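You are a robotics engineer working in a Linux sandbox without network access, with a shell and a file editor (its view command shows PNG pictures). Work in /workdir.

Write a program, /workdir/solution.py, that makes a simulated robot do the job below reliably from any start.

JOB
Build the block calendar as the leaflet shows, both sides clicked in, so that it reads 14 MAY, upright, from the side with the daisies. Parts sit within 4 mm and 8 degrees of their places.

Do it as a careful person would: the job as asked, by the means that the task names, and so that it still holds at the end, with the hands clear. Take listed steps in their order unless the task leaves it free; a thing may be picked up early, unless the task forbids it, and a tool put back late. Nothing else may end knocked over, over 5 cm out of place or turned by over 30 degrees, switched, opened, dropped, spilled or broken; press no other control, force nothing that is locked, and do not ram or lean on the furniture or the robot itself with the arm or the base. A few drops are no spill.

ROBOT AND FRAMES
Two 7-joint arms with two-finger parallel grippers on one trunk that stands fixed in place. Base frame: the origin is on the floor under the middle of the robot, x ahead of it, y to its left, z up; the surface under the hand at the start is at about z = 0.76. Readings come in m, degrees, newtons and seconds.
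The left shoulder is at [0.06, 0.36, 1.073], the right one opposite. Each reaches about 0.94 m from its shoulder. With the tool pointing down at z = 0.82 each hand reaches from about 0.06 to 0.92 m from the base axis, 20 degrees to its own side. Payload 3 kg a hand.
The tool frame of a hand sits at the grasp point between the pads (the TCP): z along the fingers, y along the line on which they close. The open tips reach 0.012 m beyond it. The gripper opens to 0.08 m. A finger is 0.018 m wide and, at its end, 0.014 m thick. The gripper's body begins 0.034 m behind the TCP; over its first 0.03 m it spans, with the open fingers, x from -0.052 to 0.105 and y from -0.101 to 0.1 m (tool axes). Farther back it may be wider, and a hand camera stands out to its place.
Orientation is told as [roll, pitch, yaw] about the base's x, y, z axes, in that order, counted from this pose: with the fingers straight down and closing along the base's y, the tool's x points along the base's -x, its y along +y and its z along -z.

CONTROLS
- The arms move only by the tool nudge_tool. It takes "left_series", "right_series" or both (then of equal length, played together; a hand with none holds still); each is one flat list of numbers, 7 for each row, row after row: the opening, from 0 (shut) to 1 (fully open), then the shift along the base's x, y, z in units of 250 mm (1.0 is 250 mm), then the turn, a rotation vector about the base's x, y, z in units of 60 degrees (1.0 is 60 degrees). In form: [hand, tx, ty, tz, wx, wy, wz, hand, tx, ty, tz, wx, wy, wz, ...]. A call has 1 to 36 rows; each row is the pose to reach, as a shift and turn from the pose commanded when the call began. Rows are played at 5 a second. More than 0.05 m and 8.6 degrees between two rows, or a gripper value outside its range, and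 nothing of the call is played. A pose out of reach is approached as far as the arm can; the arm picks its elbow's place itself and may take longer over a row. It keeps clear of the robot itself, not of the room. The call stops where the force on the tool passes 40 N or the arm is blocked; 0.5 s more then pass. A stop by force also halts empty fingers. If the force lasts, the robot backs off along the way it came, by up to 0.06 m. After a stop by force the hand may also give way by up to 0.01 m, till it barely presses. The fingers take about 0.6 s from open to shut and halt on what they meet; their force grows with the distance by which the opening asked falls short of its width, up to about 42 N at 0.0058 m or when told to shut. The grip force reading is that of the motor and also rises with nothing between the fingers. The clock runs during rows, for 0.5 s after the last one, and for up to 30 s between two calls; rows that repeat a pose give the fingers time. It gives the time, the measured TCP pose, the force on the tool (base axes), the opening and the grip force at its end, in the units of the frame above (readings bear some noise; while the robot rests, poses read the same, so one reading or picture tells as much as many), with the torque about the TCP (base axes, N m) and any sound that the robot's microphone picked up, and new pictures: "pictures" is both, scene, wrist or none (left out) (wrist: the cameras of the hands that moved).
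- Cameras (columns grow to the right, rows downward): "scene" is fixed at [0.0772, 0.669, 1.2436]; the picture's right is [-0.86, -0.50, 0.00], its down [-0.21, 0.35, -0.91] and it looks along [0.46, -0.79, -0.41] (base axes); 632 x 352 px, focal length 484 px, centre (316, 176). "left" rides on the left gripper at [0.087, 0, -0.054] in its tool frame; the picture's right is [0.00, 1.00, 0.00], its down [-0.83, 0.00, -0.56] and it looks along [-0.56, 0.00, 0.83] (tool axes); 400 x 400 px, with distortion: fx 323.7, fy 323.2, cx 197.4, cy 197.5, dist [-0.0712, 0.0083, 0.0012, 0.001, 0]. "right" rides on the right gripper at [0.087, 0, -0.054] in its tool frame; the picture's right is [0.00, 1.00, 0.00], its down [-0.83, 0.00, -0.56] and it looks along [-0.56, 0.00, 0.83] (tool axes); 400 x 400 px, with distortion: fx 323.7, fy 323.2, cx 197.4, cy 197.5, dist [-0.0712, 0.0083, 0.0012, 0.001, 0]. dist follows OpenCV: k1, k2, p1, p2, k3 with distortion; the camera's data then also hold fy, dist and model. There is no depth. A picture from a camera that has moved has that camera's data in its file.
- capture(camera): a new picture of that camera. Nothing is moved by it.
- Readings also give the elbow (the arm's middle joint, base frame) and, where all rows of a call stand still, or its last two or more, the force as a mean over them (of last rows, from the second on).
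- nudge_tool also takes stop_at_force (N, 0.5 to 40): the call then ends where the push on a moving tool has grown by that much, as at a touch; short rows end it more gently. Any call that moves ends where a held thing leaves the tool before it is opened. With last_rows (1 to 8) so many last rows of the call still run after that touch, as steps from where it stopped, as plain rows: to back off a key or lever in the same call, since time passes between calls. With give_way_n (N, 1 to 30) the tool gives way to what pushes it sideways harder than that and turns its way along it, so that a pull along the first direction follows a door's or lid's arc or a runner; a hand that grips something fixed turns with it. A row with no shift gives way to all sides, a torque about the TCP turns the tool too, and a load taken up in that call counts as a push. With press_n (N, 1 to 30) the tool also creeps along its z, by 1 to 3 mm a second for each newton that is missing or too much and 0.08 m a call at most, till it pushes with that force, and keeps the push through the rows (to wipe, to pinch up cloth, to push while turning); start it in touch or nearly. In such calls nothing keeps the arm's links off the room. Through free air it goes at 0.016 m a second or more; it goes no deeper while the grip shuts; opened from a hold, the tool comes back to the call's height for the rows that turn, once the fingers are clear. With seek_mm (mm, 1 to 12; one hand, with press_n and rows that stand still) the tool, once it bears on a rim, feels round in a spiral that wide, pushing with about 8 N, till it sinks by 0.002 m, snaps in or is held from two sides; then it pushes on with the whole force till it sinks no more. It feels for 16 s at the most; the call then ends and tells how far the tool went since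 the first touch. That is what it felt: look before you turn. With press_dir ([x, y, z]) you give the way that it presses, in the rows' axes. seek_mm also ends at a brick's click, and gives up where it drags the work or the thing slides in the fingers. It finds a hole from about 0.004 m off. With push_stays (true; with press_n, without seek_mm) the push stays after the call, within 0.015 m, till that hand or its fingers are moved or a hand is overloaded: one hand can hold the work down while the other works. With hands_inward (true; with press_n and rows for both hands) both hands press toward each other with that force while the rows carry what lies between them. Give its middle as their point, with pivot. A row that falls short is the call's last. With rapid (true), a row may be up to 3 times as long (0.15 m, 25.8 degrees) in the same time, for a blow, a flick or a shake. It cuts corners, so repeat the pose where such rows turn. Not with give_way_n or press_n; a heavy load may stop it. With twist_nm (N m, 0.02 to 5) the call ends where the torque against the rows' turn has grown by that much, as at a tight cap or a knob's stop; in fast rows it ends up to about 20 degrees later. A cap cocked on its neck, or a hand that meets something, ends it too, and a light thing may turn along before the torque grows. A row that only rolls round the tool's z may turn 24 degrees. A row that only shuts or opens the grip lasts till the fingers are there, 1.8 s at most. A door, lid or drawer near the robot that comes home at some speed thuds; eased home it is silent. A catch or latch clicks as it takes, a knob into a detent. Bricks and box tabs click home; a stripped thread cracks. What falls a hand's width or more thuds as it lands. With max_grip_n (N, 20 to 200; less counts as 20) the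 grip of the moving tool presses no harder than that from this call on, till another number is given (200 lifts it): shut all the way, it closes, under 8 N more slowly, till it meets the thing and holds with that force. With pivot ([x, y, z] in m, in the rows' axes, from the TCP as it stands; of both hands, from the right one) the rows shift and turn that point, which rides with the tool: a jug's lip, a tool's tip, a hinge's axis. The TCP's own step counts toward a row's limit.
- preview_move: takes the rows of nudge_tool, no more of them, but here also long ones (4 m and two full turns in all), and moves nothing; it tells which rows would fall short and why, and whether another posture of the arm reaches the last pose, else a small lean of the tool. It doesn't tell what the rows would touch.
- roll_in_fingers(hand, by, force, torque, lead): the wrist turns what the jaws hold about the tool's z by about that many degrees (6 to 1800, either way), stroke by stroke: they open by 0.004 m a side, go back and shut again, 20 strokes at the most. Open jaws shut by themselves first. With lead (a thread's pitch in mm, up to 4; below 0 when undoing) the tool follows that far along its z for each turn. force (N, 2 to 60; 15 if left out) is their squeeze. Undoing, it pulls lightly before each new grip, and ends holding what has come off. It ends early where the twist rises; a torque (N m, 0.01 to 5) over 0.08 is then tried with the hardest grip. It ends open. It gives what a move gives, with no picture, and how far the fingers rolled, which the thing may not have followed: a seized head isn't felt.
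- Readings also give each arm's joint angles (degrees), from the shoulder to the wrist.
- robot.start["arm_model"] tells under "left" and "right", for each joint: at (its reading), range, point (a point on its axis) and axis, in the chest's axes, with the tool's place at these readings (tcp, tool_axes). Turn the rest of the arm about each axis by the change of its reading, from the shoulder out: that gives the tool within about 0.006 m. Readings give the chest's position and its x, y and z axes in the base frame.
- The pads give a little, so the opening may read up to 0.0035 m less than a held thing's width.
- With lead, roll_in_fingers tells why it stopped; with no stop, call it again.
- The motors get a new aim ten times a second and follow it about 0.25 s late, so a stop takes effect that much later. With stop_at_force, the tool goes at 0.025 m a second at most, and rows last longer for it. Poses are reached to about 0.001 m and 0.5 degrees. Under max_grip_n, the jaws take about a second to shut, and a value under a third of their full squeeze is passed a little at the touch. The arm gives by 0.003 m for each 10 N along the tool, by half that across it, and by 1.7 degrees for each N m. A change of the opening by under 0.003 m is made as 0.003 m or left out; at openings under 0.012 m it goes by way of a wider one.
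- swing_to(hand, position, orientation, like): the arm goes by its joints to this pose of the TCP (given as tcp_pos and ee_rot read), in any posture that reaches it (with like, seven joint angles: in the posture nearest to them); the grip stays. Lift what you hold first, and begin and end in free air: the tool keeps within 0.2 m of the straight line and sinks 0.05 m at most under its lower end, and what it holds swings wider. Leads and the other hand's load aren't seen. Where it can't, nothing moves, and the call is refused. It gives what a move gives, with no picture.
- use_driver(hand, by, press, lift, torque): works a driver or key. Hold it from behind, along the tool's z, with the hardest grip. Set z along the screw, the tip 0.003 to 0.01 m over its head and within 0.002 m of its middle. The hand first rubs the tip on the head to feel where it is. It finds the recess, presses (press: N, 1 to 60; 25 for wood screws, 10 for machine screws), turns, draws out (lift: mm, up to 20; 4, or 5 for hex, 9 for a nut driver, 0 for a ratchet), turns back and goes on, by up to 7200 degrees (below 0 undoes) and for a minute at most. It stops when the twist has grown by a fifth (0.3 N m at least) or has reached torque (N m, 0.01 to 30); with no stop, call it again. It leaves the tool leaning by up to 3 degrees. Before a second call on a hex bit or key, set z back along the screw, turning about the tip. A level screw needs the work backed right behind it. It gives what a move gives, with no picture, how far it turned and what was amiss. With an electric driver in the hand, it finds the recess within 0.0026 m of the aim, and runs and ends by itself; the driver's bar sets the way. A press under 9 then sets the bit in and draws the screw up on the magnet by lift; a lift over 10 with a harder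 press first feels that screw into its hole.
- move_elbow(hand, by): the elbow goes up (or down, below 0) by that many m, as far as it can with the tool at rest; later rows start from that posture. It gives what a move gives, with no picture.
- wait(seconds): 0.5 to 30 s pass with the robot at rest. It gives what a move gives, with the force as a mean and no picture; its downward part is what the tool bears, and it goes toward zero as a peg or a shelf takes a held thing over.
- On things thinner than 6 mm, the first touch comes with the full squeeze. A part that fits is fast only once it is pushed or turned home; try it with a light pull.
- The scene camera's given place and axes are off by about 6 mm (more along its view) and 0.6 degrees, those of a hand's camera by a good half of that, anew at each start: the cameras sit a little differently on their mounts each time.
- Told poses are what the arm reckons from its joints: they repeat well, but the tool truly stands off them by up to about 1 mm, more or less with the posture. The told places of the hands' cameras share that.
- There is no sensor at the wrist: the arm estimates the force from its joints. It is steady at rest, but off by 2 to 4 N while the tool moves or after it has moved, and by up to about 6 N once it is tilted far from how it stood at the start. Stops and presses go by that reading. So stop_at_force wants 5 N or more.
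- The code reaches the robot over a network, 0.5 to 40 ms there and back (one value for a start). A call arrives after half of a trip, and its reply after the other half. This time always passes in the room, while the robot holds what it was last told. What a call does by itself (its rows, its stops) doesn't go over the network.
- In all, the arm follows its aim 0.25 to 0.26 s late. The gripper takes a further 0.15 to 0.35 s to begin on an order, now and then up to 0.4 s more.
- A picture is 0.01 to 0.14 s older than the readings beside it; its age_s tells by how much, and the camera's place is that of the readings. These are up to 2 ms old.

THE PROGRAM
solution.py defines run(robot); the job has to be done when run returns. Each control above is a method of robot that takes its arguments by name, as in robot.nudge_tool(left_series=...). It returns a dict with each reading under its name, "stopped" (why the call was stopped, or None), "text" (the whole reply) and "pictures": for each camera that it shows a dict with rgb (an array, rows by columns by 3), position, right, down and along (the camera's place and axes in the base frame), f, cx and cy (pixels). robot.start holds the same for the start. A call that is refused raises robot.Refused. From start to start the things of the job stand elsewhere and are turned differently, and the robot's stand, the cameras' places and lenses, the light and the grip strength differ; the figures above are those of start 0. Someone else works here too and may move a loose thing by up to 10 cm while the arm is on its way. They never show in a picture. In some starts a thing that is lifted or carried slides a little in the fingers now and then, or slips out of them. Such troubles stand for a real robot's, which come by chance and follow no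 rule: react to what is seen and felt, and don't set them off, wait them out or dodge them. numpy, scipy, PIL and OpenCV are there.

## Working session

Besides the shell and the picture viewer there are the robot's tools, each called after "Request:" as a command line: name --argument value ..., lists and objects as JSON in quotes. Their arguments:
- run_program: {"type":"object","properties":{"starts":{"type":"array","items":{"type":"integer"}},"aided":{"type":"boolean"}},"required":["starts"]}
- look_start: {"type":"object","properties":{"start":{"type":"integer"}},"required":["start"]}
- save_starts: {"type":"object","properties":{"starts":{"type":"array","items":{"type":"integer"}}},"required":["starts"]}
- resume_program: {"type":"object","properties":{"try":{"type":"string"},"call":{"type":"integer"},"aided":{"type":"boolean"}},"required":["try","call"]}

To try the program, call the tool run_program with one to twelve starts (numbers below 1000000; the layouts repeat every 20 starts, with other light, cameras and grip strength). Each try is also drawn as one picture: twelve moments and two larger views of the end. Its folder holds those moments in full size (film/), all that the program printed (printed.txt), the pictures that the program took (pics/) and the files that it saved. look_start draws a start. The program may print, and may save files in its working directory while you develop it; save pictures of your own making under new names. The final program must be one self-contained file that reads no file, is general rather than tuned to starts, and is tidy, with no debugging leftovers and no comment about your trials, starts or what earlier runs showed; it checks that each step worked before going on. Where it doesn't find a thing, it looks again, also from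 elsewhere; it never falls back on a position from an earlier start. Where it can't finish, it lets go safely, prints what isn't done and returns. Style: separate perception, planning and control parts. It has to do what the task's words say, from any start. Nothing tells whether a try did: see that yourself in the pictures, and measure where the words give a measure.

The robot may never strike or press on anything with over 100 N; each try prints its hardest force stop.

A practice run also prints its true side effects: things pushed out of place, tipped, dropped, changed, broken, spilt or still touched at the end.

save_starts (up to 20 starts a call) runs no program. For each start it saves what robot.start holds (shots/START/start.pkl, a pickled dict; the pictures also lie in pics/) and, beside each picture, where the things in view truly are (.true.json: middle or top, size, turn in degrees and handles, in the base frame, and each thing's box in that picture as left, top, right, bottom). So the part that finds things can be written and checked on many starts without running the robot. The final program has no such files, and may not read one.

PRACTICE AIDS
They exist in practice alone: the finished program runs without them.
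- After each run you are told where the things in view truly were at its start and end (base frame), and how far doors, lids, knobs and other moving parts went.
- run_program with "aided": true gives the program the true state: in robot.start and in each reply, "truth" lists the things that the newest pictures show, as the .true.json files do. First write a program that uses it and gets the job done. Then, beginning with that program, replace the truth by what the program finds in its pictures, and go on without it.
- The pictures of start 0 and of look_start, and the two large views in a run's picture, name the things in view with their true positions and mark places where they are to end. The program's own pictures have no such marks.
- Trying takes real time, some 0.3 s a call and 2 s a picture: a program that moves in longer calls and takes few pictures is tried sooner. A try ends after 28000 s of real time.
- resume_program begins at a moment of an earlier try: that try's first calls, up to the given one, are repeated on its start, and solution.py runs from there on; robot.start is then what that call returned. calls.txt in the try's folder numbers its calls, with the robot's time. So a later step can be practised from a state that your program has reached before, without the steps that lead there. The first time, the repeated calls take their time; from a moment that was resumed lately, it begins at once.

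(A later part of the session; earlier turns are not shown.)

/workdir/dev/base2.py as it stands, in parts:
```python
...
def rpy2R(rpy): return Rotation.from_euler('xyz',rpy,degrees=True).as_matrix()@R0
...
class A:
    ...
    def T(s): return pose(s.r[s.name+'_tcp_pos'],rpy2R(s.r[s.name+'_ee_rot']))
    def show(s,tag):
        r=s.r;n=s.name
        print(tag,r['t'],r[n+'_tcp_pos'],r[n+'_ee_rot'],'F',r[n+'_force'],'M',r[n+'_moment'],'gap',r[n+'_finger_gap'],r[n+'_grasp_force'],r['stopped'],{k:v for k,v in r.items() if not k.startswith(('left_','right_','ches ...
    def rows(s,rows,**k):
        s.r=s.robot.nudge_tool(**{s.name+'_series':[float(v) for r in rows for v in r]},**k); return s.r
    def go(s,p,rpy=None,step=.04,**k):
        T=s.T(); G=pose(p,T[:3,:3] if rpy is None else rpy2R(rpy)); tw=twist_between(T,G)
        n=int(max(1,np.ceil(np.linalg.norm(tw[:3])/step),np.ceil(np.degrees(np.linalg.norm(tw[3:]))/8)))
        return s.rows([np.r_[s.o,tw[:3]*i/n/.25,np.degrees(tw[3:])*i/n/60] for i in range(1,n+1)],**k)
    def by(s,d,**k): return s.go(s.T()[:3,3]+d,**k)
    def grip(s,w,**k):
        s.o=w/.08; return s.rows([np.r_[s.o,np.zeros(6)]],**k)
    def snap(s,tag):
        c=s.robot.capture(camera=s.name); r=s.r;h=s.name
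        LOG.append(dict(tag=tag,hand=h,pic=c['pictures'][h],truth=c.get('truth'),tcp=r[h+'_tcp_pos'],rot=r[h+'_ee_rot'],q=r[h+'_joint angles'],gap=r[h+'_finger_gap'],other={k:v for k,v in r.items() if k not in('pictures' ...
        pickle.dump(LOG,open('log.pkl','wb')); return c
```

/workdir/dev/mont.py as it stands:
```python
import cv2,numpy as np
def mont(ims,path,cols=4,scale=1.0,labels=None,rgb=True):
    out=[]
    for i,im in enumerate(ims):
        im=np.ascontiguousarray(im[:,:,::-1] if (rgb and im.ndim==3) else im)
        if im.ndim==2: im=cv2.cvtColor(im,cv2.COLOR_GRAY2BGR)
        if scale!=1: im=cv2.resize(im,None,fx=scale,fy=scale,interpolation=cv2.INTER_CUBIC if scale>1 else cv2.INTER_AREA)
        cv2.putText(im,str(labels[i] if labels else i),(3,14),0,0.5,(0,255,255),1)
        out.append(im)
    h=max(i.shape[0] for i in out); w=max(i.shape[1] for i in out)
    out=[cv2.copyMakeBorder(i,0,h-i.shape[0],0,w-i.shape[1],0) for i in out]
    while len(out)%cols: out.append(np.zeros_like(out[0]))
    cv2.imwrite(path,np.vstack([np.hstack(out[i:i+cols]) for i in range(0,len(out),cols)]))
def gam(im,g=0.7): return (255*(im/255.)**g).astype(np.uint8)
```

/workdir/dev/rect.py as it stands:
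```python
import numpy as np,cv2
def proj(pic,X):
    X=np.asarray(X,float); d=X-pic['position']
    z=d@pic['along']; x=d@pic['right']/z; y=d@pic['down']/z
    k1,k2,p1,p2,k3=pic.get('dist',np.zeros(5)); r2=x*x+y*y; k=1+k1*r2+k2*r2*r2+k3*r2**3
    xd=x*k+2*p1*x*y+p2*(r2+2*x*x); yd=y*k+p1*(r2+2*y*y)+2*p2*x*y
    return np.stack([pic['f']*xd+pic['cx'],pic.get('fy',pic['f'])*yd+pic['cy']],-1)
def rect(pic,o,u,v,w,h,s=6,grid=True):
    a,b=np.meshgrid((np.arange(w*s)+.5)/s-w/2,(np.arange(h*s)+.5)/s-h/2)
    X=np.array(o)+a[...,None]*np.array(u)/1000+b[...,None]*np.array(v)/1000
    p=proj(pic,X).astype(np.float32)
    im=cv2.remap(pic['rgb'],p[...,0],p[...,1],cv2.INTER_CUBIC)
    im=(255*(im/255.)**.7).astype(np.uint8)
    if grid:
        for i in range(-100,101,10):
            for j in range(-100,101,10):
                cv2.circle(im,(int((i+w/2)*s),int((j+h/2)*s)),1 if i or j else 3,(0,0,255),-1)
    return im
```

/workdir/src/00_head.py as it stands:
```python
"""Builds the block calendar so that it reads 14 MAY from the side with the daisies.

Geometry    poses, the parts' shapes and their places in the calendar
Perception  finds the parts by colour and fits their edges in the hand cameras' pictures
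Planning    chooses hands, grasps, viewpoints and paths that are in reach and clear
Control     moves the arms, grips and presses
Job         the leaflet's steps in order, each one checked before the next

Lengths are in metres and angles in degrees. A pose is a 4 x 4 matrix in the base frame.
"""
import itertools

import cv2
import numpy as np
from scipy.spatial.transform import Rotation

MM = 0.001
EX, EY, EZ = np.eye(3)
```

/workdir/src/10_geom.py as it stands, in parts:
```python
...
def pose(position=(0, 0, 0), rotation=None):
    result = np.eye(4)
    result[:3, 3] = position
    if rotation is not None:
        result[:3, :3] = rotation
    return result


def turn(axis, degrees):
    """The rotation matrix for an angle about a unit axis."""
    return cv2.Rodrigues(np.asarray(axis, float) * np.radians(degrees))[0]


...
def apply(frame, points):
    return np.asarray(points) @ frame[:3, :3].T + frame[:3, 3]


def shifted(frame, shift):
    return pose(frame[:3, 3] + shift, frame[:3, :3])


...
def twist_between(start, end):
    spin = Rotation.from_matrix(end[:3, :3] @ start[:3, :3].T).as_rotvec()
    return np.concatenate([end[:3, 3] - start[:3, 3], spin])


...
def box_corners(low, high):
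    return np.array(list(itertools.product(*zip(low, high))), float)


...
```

View /workdir/dev/a.png

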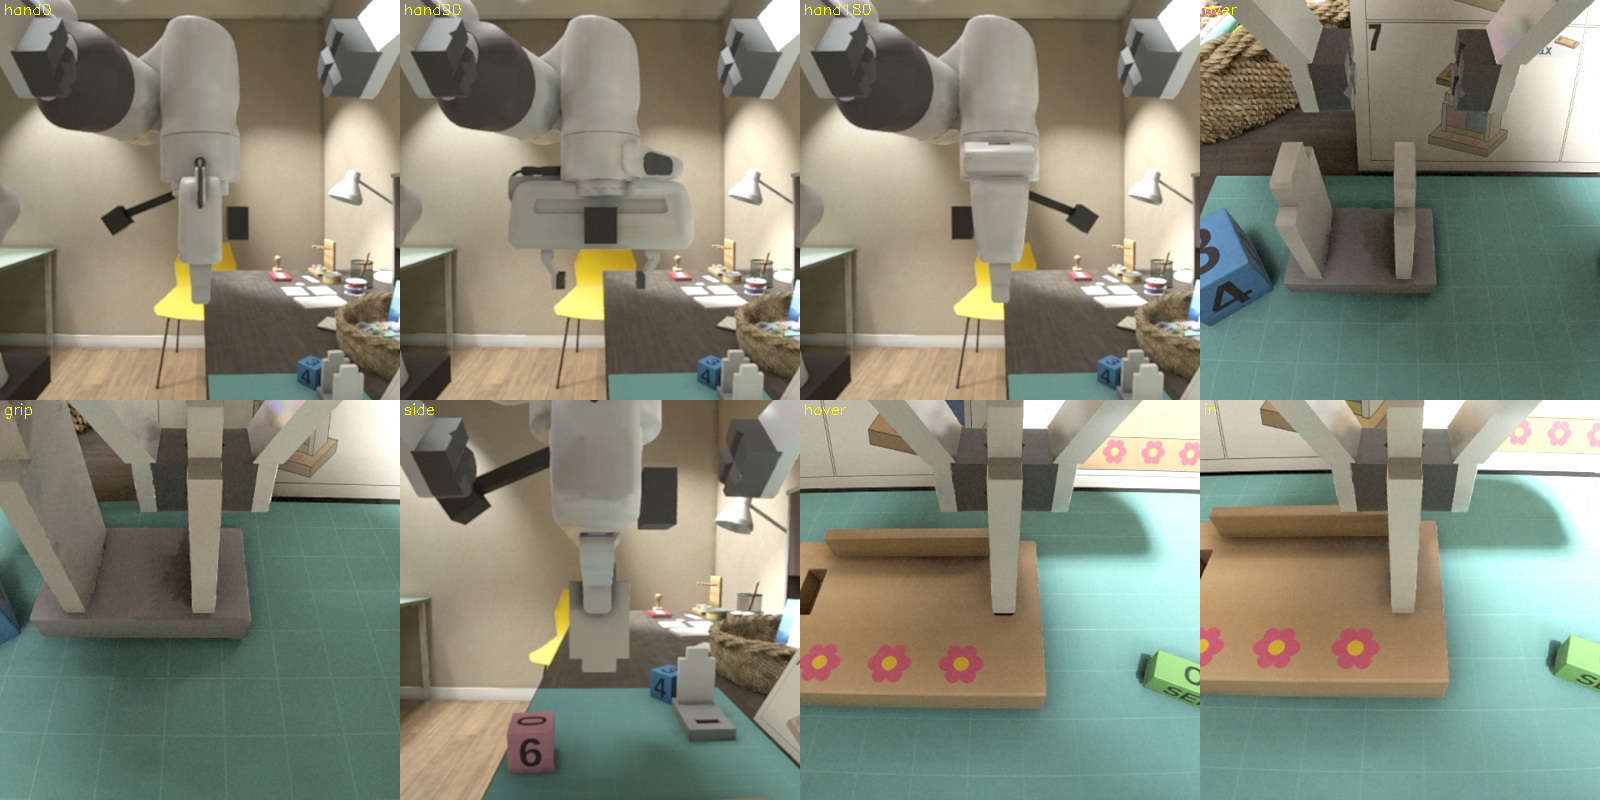

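```bash
cd /workdir/dev; python3 - <<'E'
import pickle,glob
from mont import *; from rect import *
L={l['tag']:l for l in pickle.load(open(glob.glob('../runs/006*/log.pkl')[0],'rb'))}
o=L['side']['other']; print(o['left_tcp_pos'],L['side']['pic']['position'],L['hand0']['pic']['position'])
a=rect(L['side']['pic'],[.6,.135,.92+.01],[1,0,0],[0,0,-1],200,160,4)
b=rect(L['hand0']['pic'],[.5,.15,1.0+.06],[1,0,0],[0,0,-1],220,160,4)
c=rect(L['hand90']['pic'],[.5,.13,1.0+.06],[1,0,0],[0,0,-1],220,160,4)
d=rect(L['hand180']['pic'],[.5,.05,1.0+.06],[1,0,0],[0,0,-1],200,160,4)
mont([a,b,d,c],'a.png',cols=2)
E
```

```text
[0.5998, 0.1495, 0.9199] [ 0.5987 -0.0764  0.9379] [ 0.4991 -0.2123  1.0886]
```

View /workdir/dev/a.png

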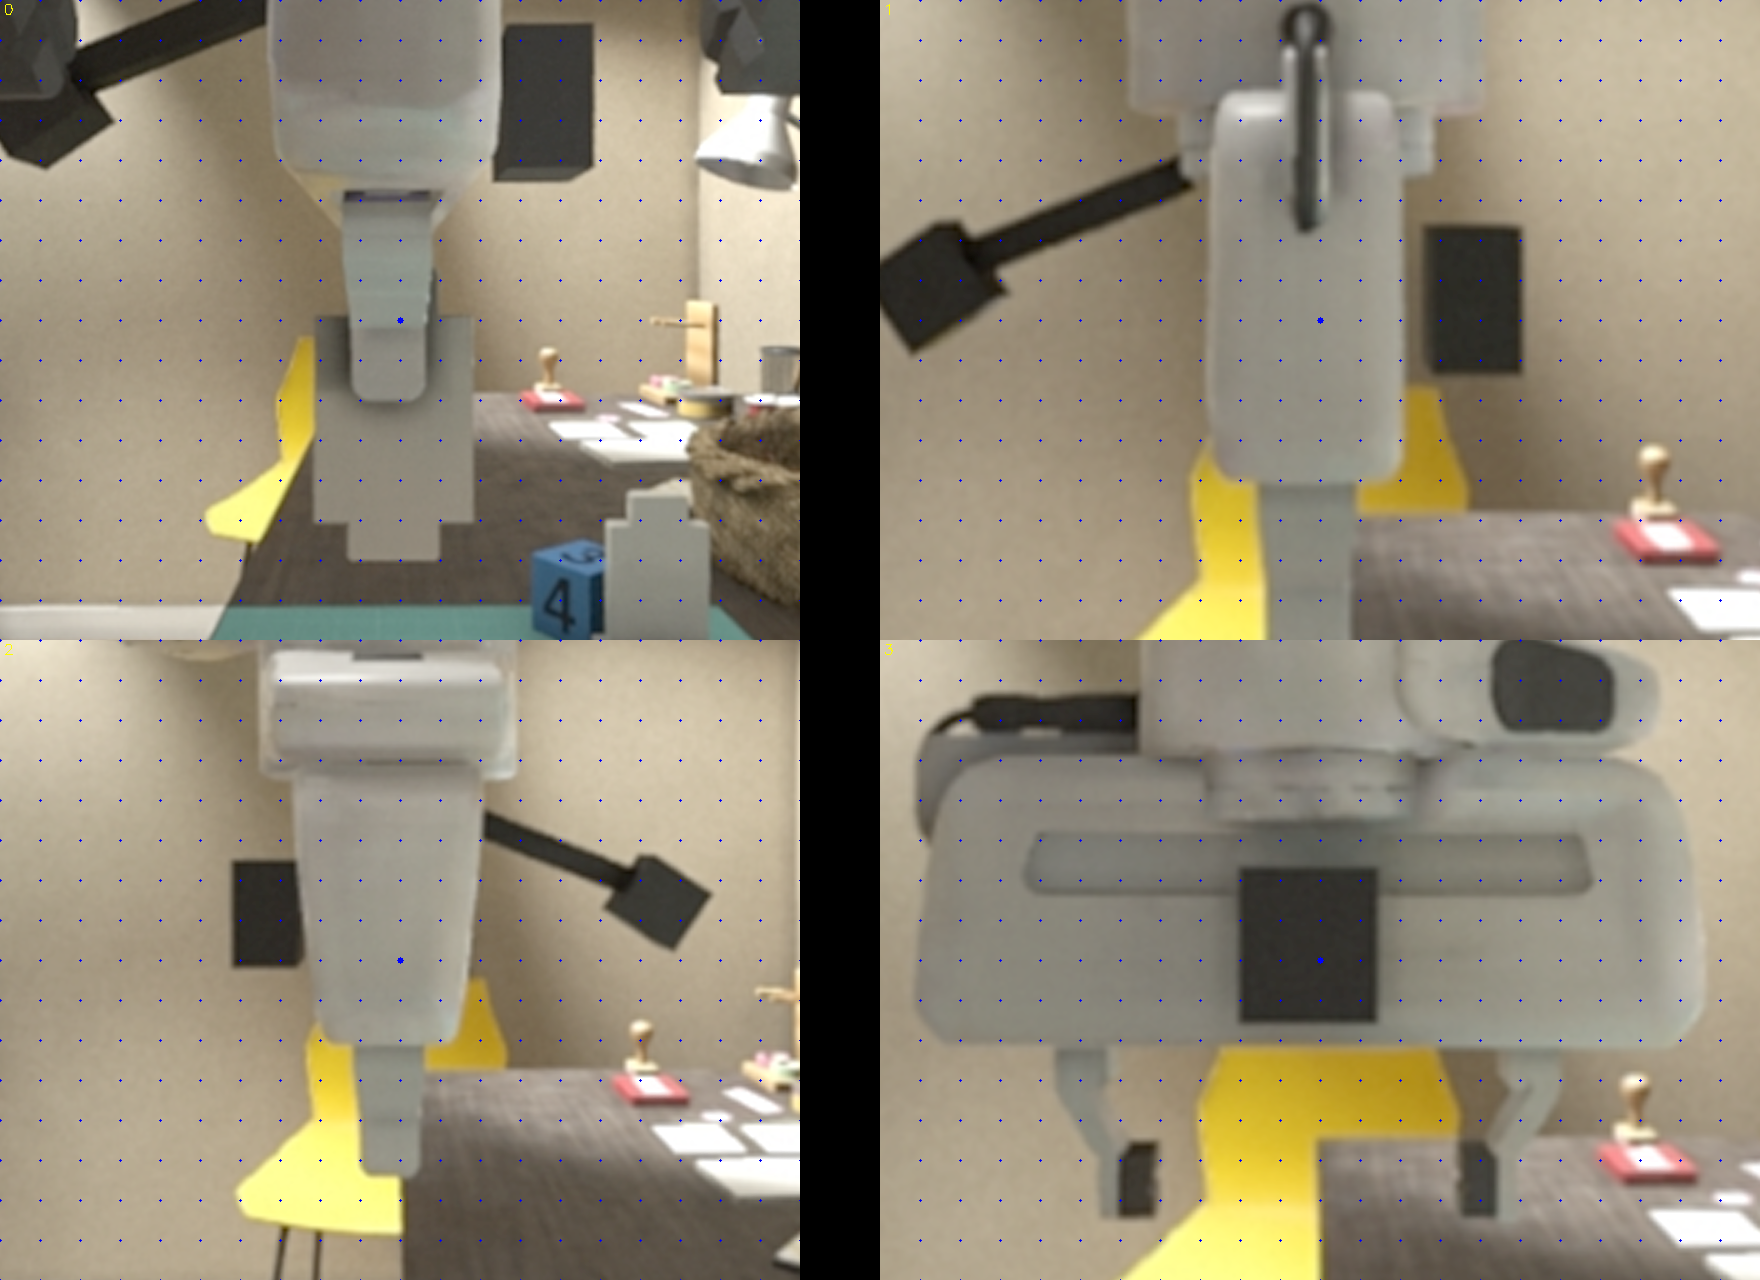

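```bash
cd /workdir; sed -i "s/if not k.startswith(('left_','right_','chest'))/if not k.startswith(('left','right','chest'))/" dev/base2.py; tail -3 runs/006*/calls.txt; cat src/00_head.py src/10_geom.py dev/base2.py > solution.py; cat >> solution.py <<'E'
def tr(c,*names):
    for t in c['truth']:
        if any(n in t['name'] for n in names): print('   ',t['name'],t['centre'],t['yaw'],t['tilt'])
def run(robot):
    L,R=A(robot,'left'),A(robot,'right'); L.o=0
    L.r=robot.wait(seconds=.5)
    for f in (20,25,30):
        L.rows([np.zeros(7)]*6,press_n=f); L.show('press%d'%f)
    tr(L.snap('a'),'side','plinth')
    L.grip(.03); L.show('open'); L.by([0,0,.06]); tr(L.snap('a'),'side','plinth')
    L.go([.7135,.2826,.92]); L.go([.7135,.2826,.89],[0,0,0]);L.by([0,0,-.064],step=.02); L.grip(0); L.show('grip'); L.by([0,0,.09],step=.02)
    L.go([.6831+.002,.103+.0015,.9],[0,0,0]);L.go([.6831+.002,.103+.0015,.845],[0,0,0]); L.show('hover')
    L.by([0,0,-.012],step=.002,stop_at_force=5); L.show('touch')
    L.rows([np.zeros(7)]*3,press_n=20,seek_mm=4); L.show('seek')
    L.rows([np.zeros(7)]*6,press_n=30); L.show('press')
    tr(L.snap('a'),'side','plinth')
    L.by([-.006,0,0],step=.002,stop_at_force=12); L.show('drag');tr(L.snap('a'),'side','plinth')
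    L.by([0,0,.008],step=.002,stop_at_force=12); L.show('pull');tr(L.snap('a'),'side','plinth')
    L.by([0,0,-.008],step=.002,stop_at_force=8); L.show('back')
    L.grip(.03); L.by([0,0,.08]); tr(L.snap('a'),'side','plinth')
E
```

```text
48 53.9 s nudge_tool
49 54.6 s nudge_tool
50 54.6 s capture
```

Request:
resume_program --try "runs/006_start19" --call 49 --aided true

```text
start 19: the program ran to its end; ended at 89 s after 27 calls; force stops 0; side effects: none; picture: runs/007_start19/film.png
truly, at the start (base frame, m): green month bar middle [0.638, -0.077, 0.772], turned -113.0 degrees; orange month bar middle [0.696, -0.249, 0.772], turned -83.0 degrees; yellow month bar middle [0.568, 0.11, 0.772], turned 10.0 degrees; pink date cube middle [0.543, 0.192, 0.785], turned -83.0 degrees; blue date cube middle [0.697, 0.335, 0.785], turned -55.0 degrees; calendar roof middle [0.57, 0.01, 0.771], turned -90.0 degrees; calendar side middle [0.715, 0.283, 0.809], turned -90.0 degrees; calendar side middle [0.715, 0.237, 0.809], turned -90.0 degrees; calendar plinth middle [0.677, 0.06, 0.78], turned -90.0 degrees; teal work board middle [0.645, 0.06, 0.77], turned -90.0 degrees
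truly, at the end (base frame, m): green month bar middle [0.638, -0.077, 0.772], turned -113.0 degrees; orange month bar middle [0.696, -0.249, 0.772], turned -83.0 degrees; yellow month bar middle [0.568, 0.11, 0.772], turned 10.0 degrees; pink date cube middle [0.543, 0.192, 0.785], turned -83.0 degrees; blue date cube middle [0.697, 0.335, 0.785], turned -55.0 degrees; calendar roof middle [0.57, 0.01, 0.771], turned -90.0 degrees; calendar side middle [0.689, 0.102, 0.811], turned -90.0 degrees; calendar side middle [0.69, 0.016, 0.811], turned -89.0 degrees; calendar plinth middle [0.681, 0.059, 0.78], turned -89.0 degrees; teal work board middle [0.645, 0.06, 0.77], turned -90.0 degrees; calendar leaflet middle [0.876, 0.059, 0.893], turned -90.0 degrees; box lid middle [0.87, -0.31, 0.857], turned -90.0 degrees; gift box middle [0.87, -0.31, 0.808], turned -90.0 degrees; top right drawer cabinet drawer middle [0.688, -0.15, 0.537], slid to 0.0 (shut 0.0, open 0.315)
truly, parts that move: top right drawer cabinet drawer slides from 0 (shut) to 315 (open) mm: 0 at the start, 0 to 0 on the way, 0 at the end; embosser lever turns from -22 (shut) to 2 (open) degrees: -22 at the start, -22 to -22 on the way, -22 at the end; second right drawer cabinet drawer slides from 0 (shut) to 315 (open) mm: 0 at the start, 0 to 0 on the way, 0 at the end; floral notebook cover turns from 0 (shut) to 185 (open) degrees: -0 at the start, -0 to -0 on the way, -0 at the end
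0
grip 68.9 [0.7129, 0.2833, 0.8257] [0.0, -0.2, 0.1] F [-0.9, -1.3, 0.9] M [0.11, -0.14, -0.15] gap 0.008 35.4 None {}
hover 72.8 [0.6856, 0.1058, 0.8452] [0.1, -0.1, 0.1] F [-1.3, 0.0, 1.3] M [0.05, -0.31, 0.08] gap 0.008 35.2 None {}
touch 74.6 [0.6851, 0.1053, 0.8371] [0.1, 0.0, 0.1] F [-0.6, 0.0, 1.1] M [0.14, -0.04, -0.09] gap 0.008 35.1 stopped in row 6 (left hand): the force on the tool changed by as much as was asked; the commanded pose now lies on the row's line, as far along as the tool got {'stopped in row 6 (left hand)': "the force on the tool changed by as much as was asked; the commanded pose now lies on the row's line, as far along as the tool got"}
seek 80.6 [0.6847, 0.102, 0.8268] [0.0, 0.2, 0.1] F [-1.8, 0.8, 2.2] M [0.1, -0.17, -0.04] gap 0.008 35.2 stopped in row 3 (left hand): it sank and bears again, or is held from two sides; the commanded pose is now the measured one {'the left tool went since the first touch': [-0.0005, -0.0031, -0.0104], 'heard': 'snap', 'stopped in row 3 (left hand)': 'it sank and bears again, or is held from two sides; the commanded pose is now the measured one'}
press 82.3 [0.6864, 0.1015, 0.8264] [-0.2, -0.1, 0.0] F [-10.8, 5.5, 30.4] M [0.1, 0.15, -0.13] gap 0.008 34.6 None {}
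    calendar side [0.689, 0.102, 0.811] -90.0 0
    calendar side [0.689, 0.016, 0.811] -90.0 0
    calendar plinth [0.681, 0.059, 0.78] -89.0 0
drag 83.7 [0.6859, 0.1014, 0.8265] [-0.2, -0.3, 0.0] F [-1.6, 1.0, 2.0] M [-0.09, -0.07, -0.09] gap 0.008 34.9 stopped in row 4 (left hand): the force on the tool changed by as much as was asked; the commanded pose now lies on the row's line, as far along as the tool got {'stopped in row 4 (left hand)': "the force on the tool changed by as much as was asked; the commanded pose now lies on the row's line, as far along as the tool got"}
    calendar side [0.688, 0.102, 0.811] -90.0 0
    calendar side [0.689, 0.016, 0.811] -89.0 0
    calendar plinth [0.681, 0.059, 0.78] -89.0 0
pull 85.3 [0.6865, 0.1011, 0.8339] [-0.2, -0.4, 0.0] F [-1.1, 0.0, -1.1] M [0.14, -0.06, -0.15] gap 0.008 34.8 None {}
    calendar side [0.689, 0.102, 0.818] -90.0 0
    calendar side [0.69, 0.016, 0.818] -89.0 0
    calendar plinth [0.681, 0.059, 0.787] -89.0 0
back 86.8 [0.6862, 0.1014, 0.8265] [-0.2, -0.3, 0.0] F [-0.9, -0.1, 2.3] M [0.14, -0.07, 0.08] gap 0.008 34.6 None {}
    calendar side [0.689, 0.102, 0.811] -90.0 0
    calendar side [0.69, 0.016, 0.811] -89.0 0
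    calendar plinth [0.681, 0.059, 0.78] -89.0 0
```

```bash
cd /workdir; cat runs/007*/printed.txt | cut -c1-420 | head -12
```

```text
press20 57.3 [0.6846, 0.0161, 0.8298] [0.2, -0.1, 0.0] F [-5.8, 0.6, 20.5] M [0.23, 0.1, 0.0] gap 0.008 35.2 None {}
press25 59.0 [0.6847, 0.0163, 0.8285] [0.1, -0.5, 0.0] F [-5.5, 1.0, 23.7] M [0.16, -0.03, 0.05] gap 0.008 35.1 None {'heard': 'snap'}
press30 60.7 [0.6853, 0.0159, 0.8285] [0.0, -0.6, 0.1] F [-6.9, 1.6, 28.7] M [0.19, 0.04, 0.08] gap 0.008 35.0 None {}
    calendar side [0.715, 0.283, 0.809] -90.0 0
    calendar side [0.687, 0.016, 0.811] -90.0 0
    calendar plinth [0.679, 0.059, 0.78] -90.0 0
open 62.8 [0.6857, 0.0161, 0.8286] [0.0, -0.8, 0.1] F [-0.4, -1.3, 1.2] M [0.16, -0.05, -0.09] gap 0.03 0.0 None {}
    calendar side [0.715, 0.283, 0.809] -90.0 0
    calendar side [0.688, 0.016, 0.811] -90.0 0
    calendar plinth [0.679, 0.059, 0.78] -90.0 0
grip 68.9 [0.7129, 0.2833, 0.8257] [0.0, -0.2, 0.1] F [-0.9, -1.3, 0.9] M [0.11, -0.14, -0.15] gap 0.008 35.4 None {}
hover 72.8 [0.6856, 0.1058, 0.8452] [0.1, -0.1, 0.1] F [-1.3, 0.0, 1.3] M [0.05, -0.31, 0.08] gap 0.008 35.2 None {}
```

Request:
save_starts --starts '[20,21,22,23,24,25,26,27,28,29,30,31,32,33,34,35,36,37,38,39]'

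```text
shots/20: start.pkl, pics/000_scene.true.json, pics/000_right.true.json, pics/000_left.true.json
shots/21: start.pkl, pics/000_scene.true.json, pics/000_right.true.json, pics/000_left.true.json
shots/22: start.pkl, pics/000_scene.true.json, pics/000_right.true.json, pics/000_left.true.json
shots/23: start.pkl, pics/000_scene.true.json, pics/000_right.true.json, pics/000_left.true.json
shots/24: start.pkl, pics/000_scene.true.json, pics/000_right.true.json, pics/000_left.true.json
shots/25: start.pkl, pics/000_scene.true.json, pics/000_right.true.json, pics/000_left.true.json
shots/26: start.pkl, pics/000_scene.true.json, pics/000_right.true.json, pics/000_left.true.json
shots/27: start.pkl, pics/000_scene.true.json, pics/000_right.true.json, pics/000_left.true.json
shots/28: start.pkl, pics/000_scene.true.json, pics/000_right.true.json, pics/000_left.true.json
shots/29: start.pkl, pics/000_scene.true.json, pics/000_right.true.json, pics/000_left.true.json
shots/30: start.pkl, pics/000_scene.true.json, pics/000_right.true.json, pics/000_left.true.json
shots/31: start.pkl, pics/000_scene.true.json, pics/000_right.true.json, pics/000_left.true.json
shots/32: start.pkl, pics/000_scene.true.json, pics/000_right.true.json, pics/000_left.true.json
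shots/33: start.pkl, pics/000_scene.true.json, pics/000_right.true.json, pics/000_left.true.json
shots/34: start.pkl, pics/000_scene.true.json, pics/000_right.true.json, pics/000_left.true.json
shots/35: start.pkl, pics/000_scene.true.json, pics/000_right.true.json, pics/000_left.true.json
shots/36: start.pkl, pics/000_scene.true.json, pics/000_right.true.json, pics/000_left.true.json
shots/37: start.pkl, pics/000_scene.true.json, pics/000_right.true.json, pics/000_left.true.json
shots/38: start.pkl, pics/000_scene.true.json, pics/000_right.true.json, pics/000_left.true.json
shots/39: start.pkl, pics/000_scene.true.json, pics/000_right.true.json, pics/000_left.true.json
```

```bash
cd /workdir/dev; cat > colstat.py <<'E'
exec(open('../src/00_head.py').read()); exec(open('../src/10_geom.py').read())
import pickle,json
from rect import proj
from mont import *
keys={'green month':(0,255,0),'orange month':(255,120,0),'yellow month':(255,255,0),'pink date':(255,100,200),'blue date':(60,120,255),'roof':(180,130,80),'plinth':(140,100,60),'calendar side':(255,255,255),'gift box':(160,0,255)}
S={k:[] for k in keys}; B=[]; lay={}
for s in range(40):
    d=pickle.load(open(f'../shots/{s}/start.pkl','rb'))
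    for c in ['left','right']:
        pic=d['pictures'][c]; im=cv2.GaussianBlur(pic['rgb'].astype(np.float32),(0,0),1.0)
        lg=np.log(im+4); uv=np.dstack([lg[...,0]-lg[...,1],lg[...,2]-lg[...,1]])
        teal=(uv[...,0]<-.22)&(abs(uv[...,1]+.06)<.2)&(im[...,1]>25)&(im[...,1]<245)
        th=json.load(open(f'../shots/{s}/pics/000_{c}.true.json'))['things']
        if c=='left': lay[s]={t['name']:t['centre'] for t in th if 'bar' in t['name'] or 'cube' in t['name']}
        if teal.sum()<3000: continue
        b=np.median(uv[teal],0); B.append(np.r_[b,np.median(im[teal][:,1]),np.percentile(uv[teal][:,0],[2,98])-b[0],np.percentile(uv[teal][:,1],[2,98])-b[1]])
        for t in th:
            for k in keys:
                if k in t['name'] and 'box' in t:
                    h=np.array(t['size'])/2; T=pose(t['centre'],turn(EZ,t['yaw']))
                    u=proj(pic,apply(T,box_corners(-h,h))); m=np.zeros((400,400),np.uint8); cv2.fillConvexPoly(m,cv2.convexHull(u.astype(np.int32)),1)
                    m[270:,:90]=0;m[270:,310:]=0
                    m=cv2.erode(m,np.ones((9,9) if 'side' not in k else (7,7)))>0
                    if m.sum()>20:
                        f=np.c_[uv[m],im[m].max(1)]; f=f[f[:,2]>=np.percentile(f[:,2],30)]; f=f[np.random.choice(len(f),40)]
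                        S[k].append(np.c_[f,f[:,:2]-b])
B=np.array(B); print('board',np.percentile(B,[0,50,100],axis=0).round(2))
ims=[]
for off in (0,3):
    im=np.zeros((600,600,3),np.uint8)
    for g in np.arange(-2,2,.5):
        cv2.line(im,(int(250+g*200),0),(int(250+g*200),600),(40,40,40)); cv2.line(im,(0,int(200-g*200)),(600,int(200-g*200)),(40,40,40))
    for k,col in keys.items():
        a=np.vstack(S[k]); p=a[:,off:off+2]+(np.median(B,0)[:2] if off else 0)
        for u,v in p: cv2.circle(im,(int(250+u*200),int(200-v*200)),0,col)
        if off==0: print(k,len(S[k]),np.median(p,0).round(2),np.percentile(p,[10,90],axis=0).round(2).T.tolist(),'rel',np.percentile(a[:,3:5],[10,90],axis=0).round(2).T.tolist())
    if not off:
        for u,v in B[:,:2]: cv2.circle(im,(int(250+u*200),int(200-v*200)),1,(0,255,255))
    ims.append(im)
mont(ims,'a.png',cols=2)
print([s for s in range(20) if any(lay[s].get(k,v)!=v for k,v in lay[s+20].items())])
E
python3 colstat.py
```

```text
board [[-5.7000e-01 -2.0000e-01  5.0560e+01 -5.0000e-02  7.0000e-02 -1.7000e-01
   1.0000e-02]
 [-4.4000e-01 -1.0000e-01  9.2490e+01 -3.0000e-02  1.6000e-01 -7.0000e-02
   5.0000e-02]
 [-3.7000e-01  2.0000e-02  1.5867e+02 -1.0000e-02  2.3000e-01 -3.0000e-02
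   2.2000e-01]]
green month 36 [-0.41 -0.64] [[-0.47, -0.34], [-0.73, -0.5]] rel [[0.01, 0.1], [-0.64, -0.45]]
orange month 45 [ 0.45 -0.72] [[0.3, 0.53], [-0.88, -0.53]] rel [[0.74, 0.98], [-0.78, -0.47]]
yellow month 41 [ 0.16 -1.1 ] [[0.05, 0.21], [-1.25, -0.8]] rel [[0.52, 0.65], [-1.15, -0.74]]
pink date 39 [0.47 0.06] [[0.38, 0.54], [0.0, 0.11]] rel [[0.83, 0.96], [0.11, 0.19]]
blue date 37 [-0.47  0.3 ] [[-0.56, -0.38], [0.24, 0.35]] rel [[-0.11, 0.06], [0.34, 0.44]]
roof 45 [ 0.24 -0.39] [[0.19, 0.28], [-0.44, -0.34]] rel [[0.65, 0.73], [-0.35, -0.26]]
plinth 71 [ 0.25 -0.4 ] [[0.17, 0.39], [-0.46, -0.28]] rel [[0.63, 0.82], [-0.36, -0.18]]
calendar side 78 [ 0.05 -0.14] [[0.0, 0.09], [-0.21, -0.1]] rel [[0.44, 0.53], [-0.08, 0.01]]
gift box 17 [0.42 0.67] [[0.16, 0.51], [-0.76, 0.81]] rel [[0.63, 0.96], [-0.72, 0.89]]
[]
```

View /workdir/dev/a.png

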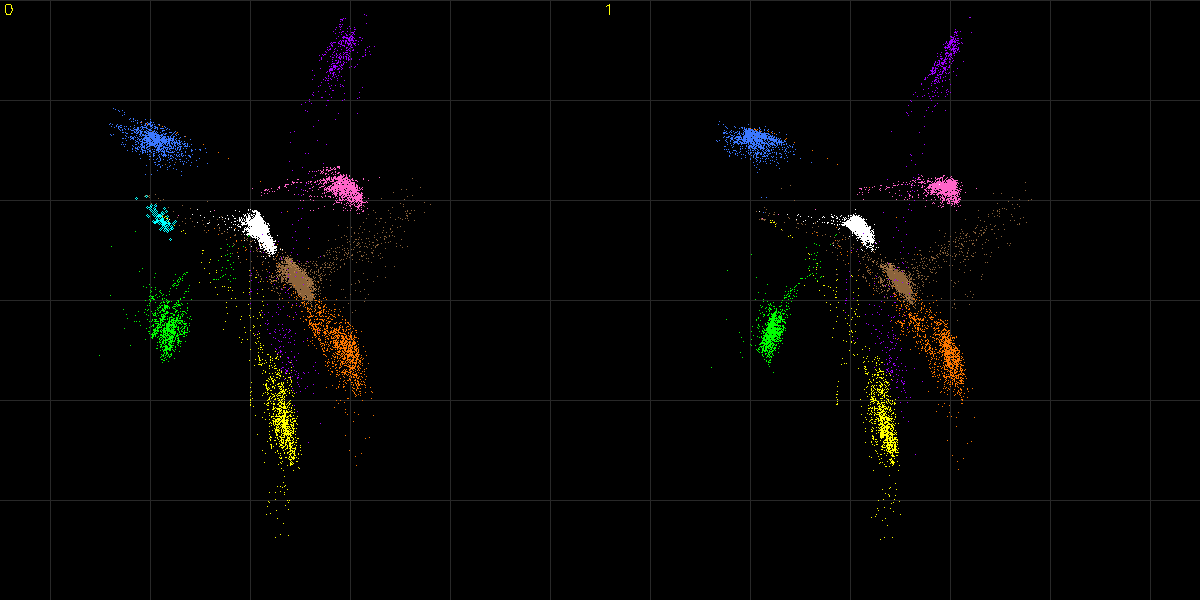

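```bash
cd /workdir; cat src/00_head.py src/10_geom.py dev/base2.py > solution.py; cat >> solution.py <<'E'
def run(robot):
    L,R=A(robot,'left'),A(robot,'right')
    def err(a,G): t=twist_between(G,a.T()); return ' '.join('%5.1f'%v for v in np.r_[t[:3]*1000,np.degrees(t[3:])])
    def goto(a,G,hold=0,step=.04):
        tw=twist_between(a.T(),G); n=int(max(1,np.ceil(np.linalg.norm(tw[:3])/step),np.ceil(np.degrees(np.linalg.norm(tw[3:]))/8)))
        a.rows([np.r_[a.o,tw[:3]*min(i,n)/n/.25,np.degrees(tw[3:])*min(i,n)/n/60] for i in range(1,n+1+hold)])
    L.go([.45,.45,1.05]);
    for a,p,rpy in [(R,[.6,-.04,.95],[0,0,90]),(R,[.75,0,.95],[0,-18,90])]:
        G=pose(p,rpy2R(rpy)); goto(a,shifted(G,[0,0,.04])); print('A',err(a,shifted(G,[0,0,.04])))
        goto(a,G); print('down',err(a,G))
        a.r=robot.wait(seconds=1); print('wait',err(a,G))
        for i in range(5): goto(a,G); print(' corr',err(a,G))
        for i in range(4): G=shifted(G,[0,0,-.004]); goto(a,G); print(' step',err(a,G))
        G=shifted(G,[0.002,0.002,0]); goto(a,G); print(' side',err(a,G))
        for i in range(3): goto(a,G); print(' corr',err(a,G))
        G=shifted(G,[0,0,-.06]); tw=twist_between(a.T(),G); a.rows([np.r_[1,tw[:3]*i/12/.25,0,0,0] for i in range(1,13)],stop_at_force=5); print(' guard',err(a,G),a.r['stopped'],a.r['right_force'],a.r['right_joint angles'])
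E
```

```text
(no output)
```

Request:
run_program --starts '[8]' --aided true

```text
start 8: the program ran to its end; ended at 36 s after 35 calls; force stops 0; side effects: none; picture: runs/009_start8/film.png
truly, at the start (base frame, m): green month bar middle [0.652, -0.359, 0.772], turned 111.0 degrees; orange month bar middle [0.788, -0.332, 0.772], turned 110.0 degrees; yellow month bar middle [0.724, -0.333, 0.772], turned -56.0 degrees; pink date cube middle [0.801, -0.221, 0.785], turned 139.0 degrees; blue date cube middle [0.742, 0.212, 0.785], turned 90.0 degrees; calendar roof middle [0.672, -0.105, 0.771], turned 97.0 degrees; calendar side middle [0.815, 0.133, 0.809], turned -90.0 degrees; calendar side middle [0.815, 0.087, 0.809], turned -90.0 degrees; teal work board middle [0.745, -0.09, 0.77], turned -90.0 degrees; calendar plinth middle [0.777, -0.09, 0.78], turned -90.0 degrees
truly, at the end (base frame, m): green month bar middle [0.652, -0.359, 0.772], turned 111.0 degrees; orange month bar middle [0.788, -0.332, 0.772], turned 110.0 degrees; yellow month bar middle [0.724, -0.333, 0.772], turned -56.0 degrees; pink date cube middle [0.801, -0.221, 0.785], turned 139.0 degrees; blue date cube middle [0.742, 0.212, 0.785], turned 90.0 degrees; calendar roof middle [0.672, -0.105, 0.771], turned 97.0 degrees; calendar side middle [0.815, 0.133, 0.809], turned -90.0 degrees; calendar side middle [0.815, 0.087, 0.809], turned -90.0 degrees; teal work board middle [0.745, -0.09, 0.77], turned -90.0 degrees; calendar plinth middle [0.777, -0.09, 0.78], turned -90.0 degrees; calendar leaflet middle [0.976, -0.091, 0.893], turned -90.0 degrees; white pencil middle [1.025, 0.236, 0.774], turned 83.0 degrees; lilac crystal pen middle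 [1.005, 0.248, 0.774], turned 85.0 degrees; black twin marker middle [1.036, 0.224, 0.775], turned 83.0 degrees; flower sticky note pad middle [1.084, 0.162, 0.772], turned -90.0 degrees; beaded pen middle [1.055, 0.208, 0.775], turned 85.0 degrees
A  -0.5  -0.2   0.6  -0.2   0.3   0.2
down   0.7   0.4  -0.8   0.3   0.0   0.1
wait  -0.1   0.5  -1.0   0.2  -0.3  -0.3
 corr   1.0   0.0   0.3   0.2  -0.3   0.2
 corr  -0.1  -0.4   0.3  -0.1   0.4   0.2
 corr  -0.1  -0.3   0.2  -0.2  -0.1  -0.3
 corr   0.1   0.2  -0.5   0.2  -0.3   0.2
 corr   0.0   0.4  -0.1   0.0   0.4  -0.3
 step  -0.8  -0.2   1.0  -0.2  -0.1   0.2
 step   0.5  -0.4  -0.8  -0.2  -0.1   0.2
 step  -0.1   0.1   0.3   0.4   0.2  -0.3
 step   0.0   0.4  -0.1  -0.2  -0.1   0.2
 side  -0.5   0.0   0.2   0.3   0.1  -0.2
 corr   0.8  -0.7   0.2   0.2   0.1  -0.2
 corr   0.3   0.9  -0.7  -0.4  -0.2   0.3
 corr  -0.9  -0.3   0.9   0.0   0.0   0.0
 guard   0.1  -0.2  -0.7   0.0   0.0   0.0 None [-0.6, -0.8, 2.0] [19.4, 29.3, 12.0, 109.1, -8.6, 42.4, -53.7]
A   0.0   0.2   0.3   0.1   0.0   0.1
down   0.1   0.0   0.3   0.1  -0.2   0.0
wait   0.2   0.1  -0.4   0.1  -0.2  -0.1
 corr   0.2  -0.1   0.6  -0.2   0.5  -0.0
 corr  -0.1  -0.3  -0.8   0.1  -0.2  -0.1
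 corr   0.1  -0.3   0.4   0.1  -0.2  -0.1
 corr  -0.4   1.2   0.3   0.1  -0.2  -0.1
 corr   0.6  -0.7   0.5  -0.2   0.5  -0.0
 step  -0.2   0.4  -0.8   0.1  -0.2   0.0
 step  -0.1   0.4   0.4   0.1  -0.2   0.0
 step  -0.1  -0.6  -0.6  -0.4   0.1   0.0
 step   0.1   0.4  -0.1   0.3   0.4   0.0
 side  -0.2  -0.8   0.4   0.1  -0.1  -0.0
 corr   0.0   0.2   0.1   0.1  -0.1   0.1
 corr   0.0   0.3   0.2  -0.4   0.0   0.0
 corr  -0.3  -0.2  -0.3   0.0  -0.1   0.1
 guard   0.3   0.0  -0.2   0.1  -0.1   0.1 None [0.9, -1.1, 1.8] [12.3, 53.5, 18.3, 71.3, 2.6, 49.5, -69.1]
```

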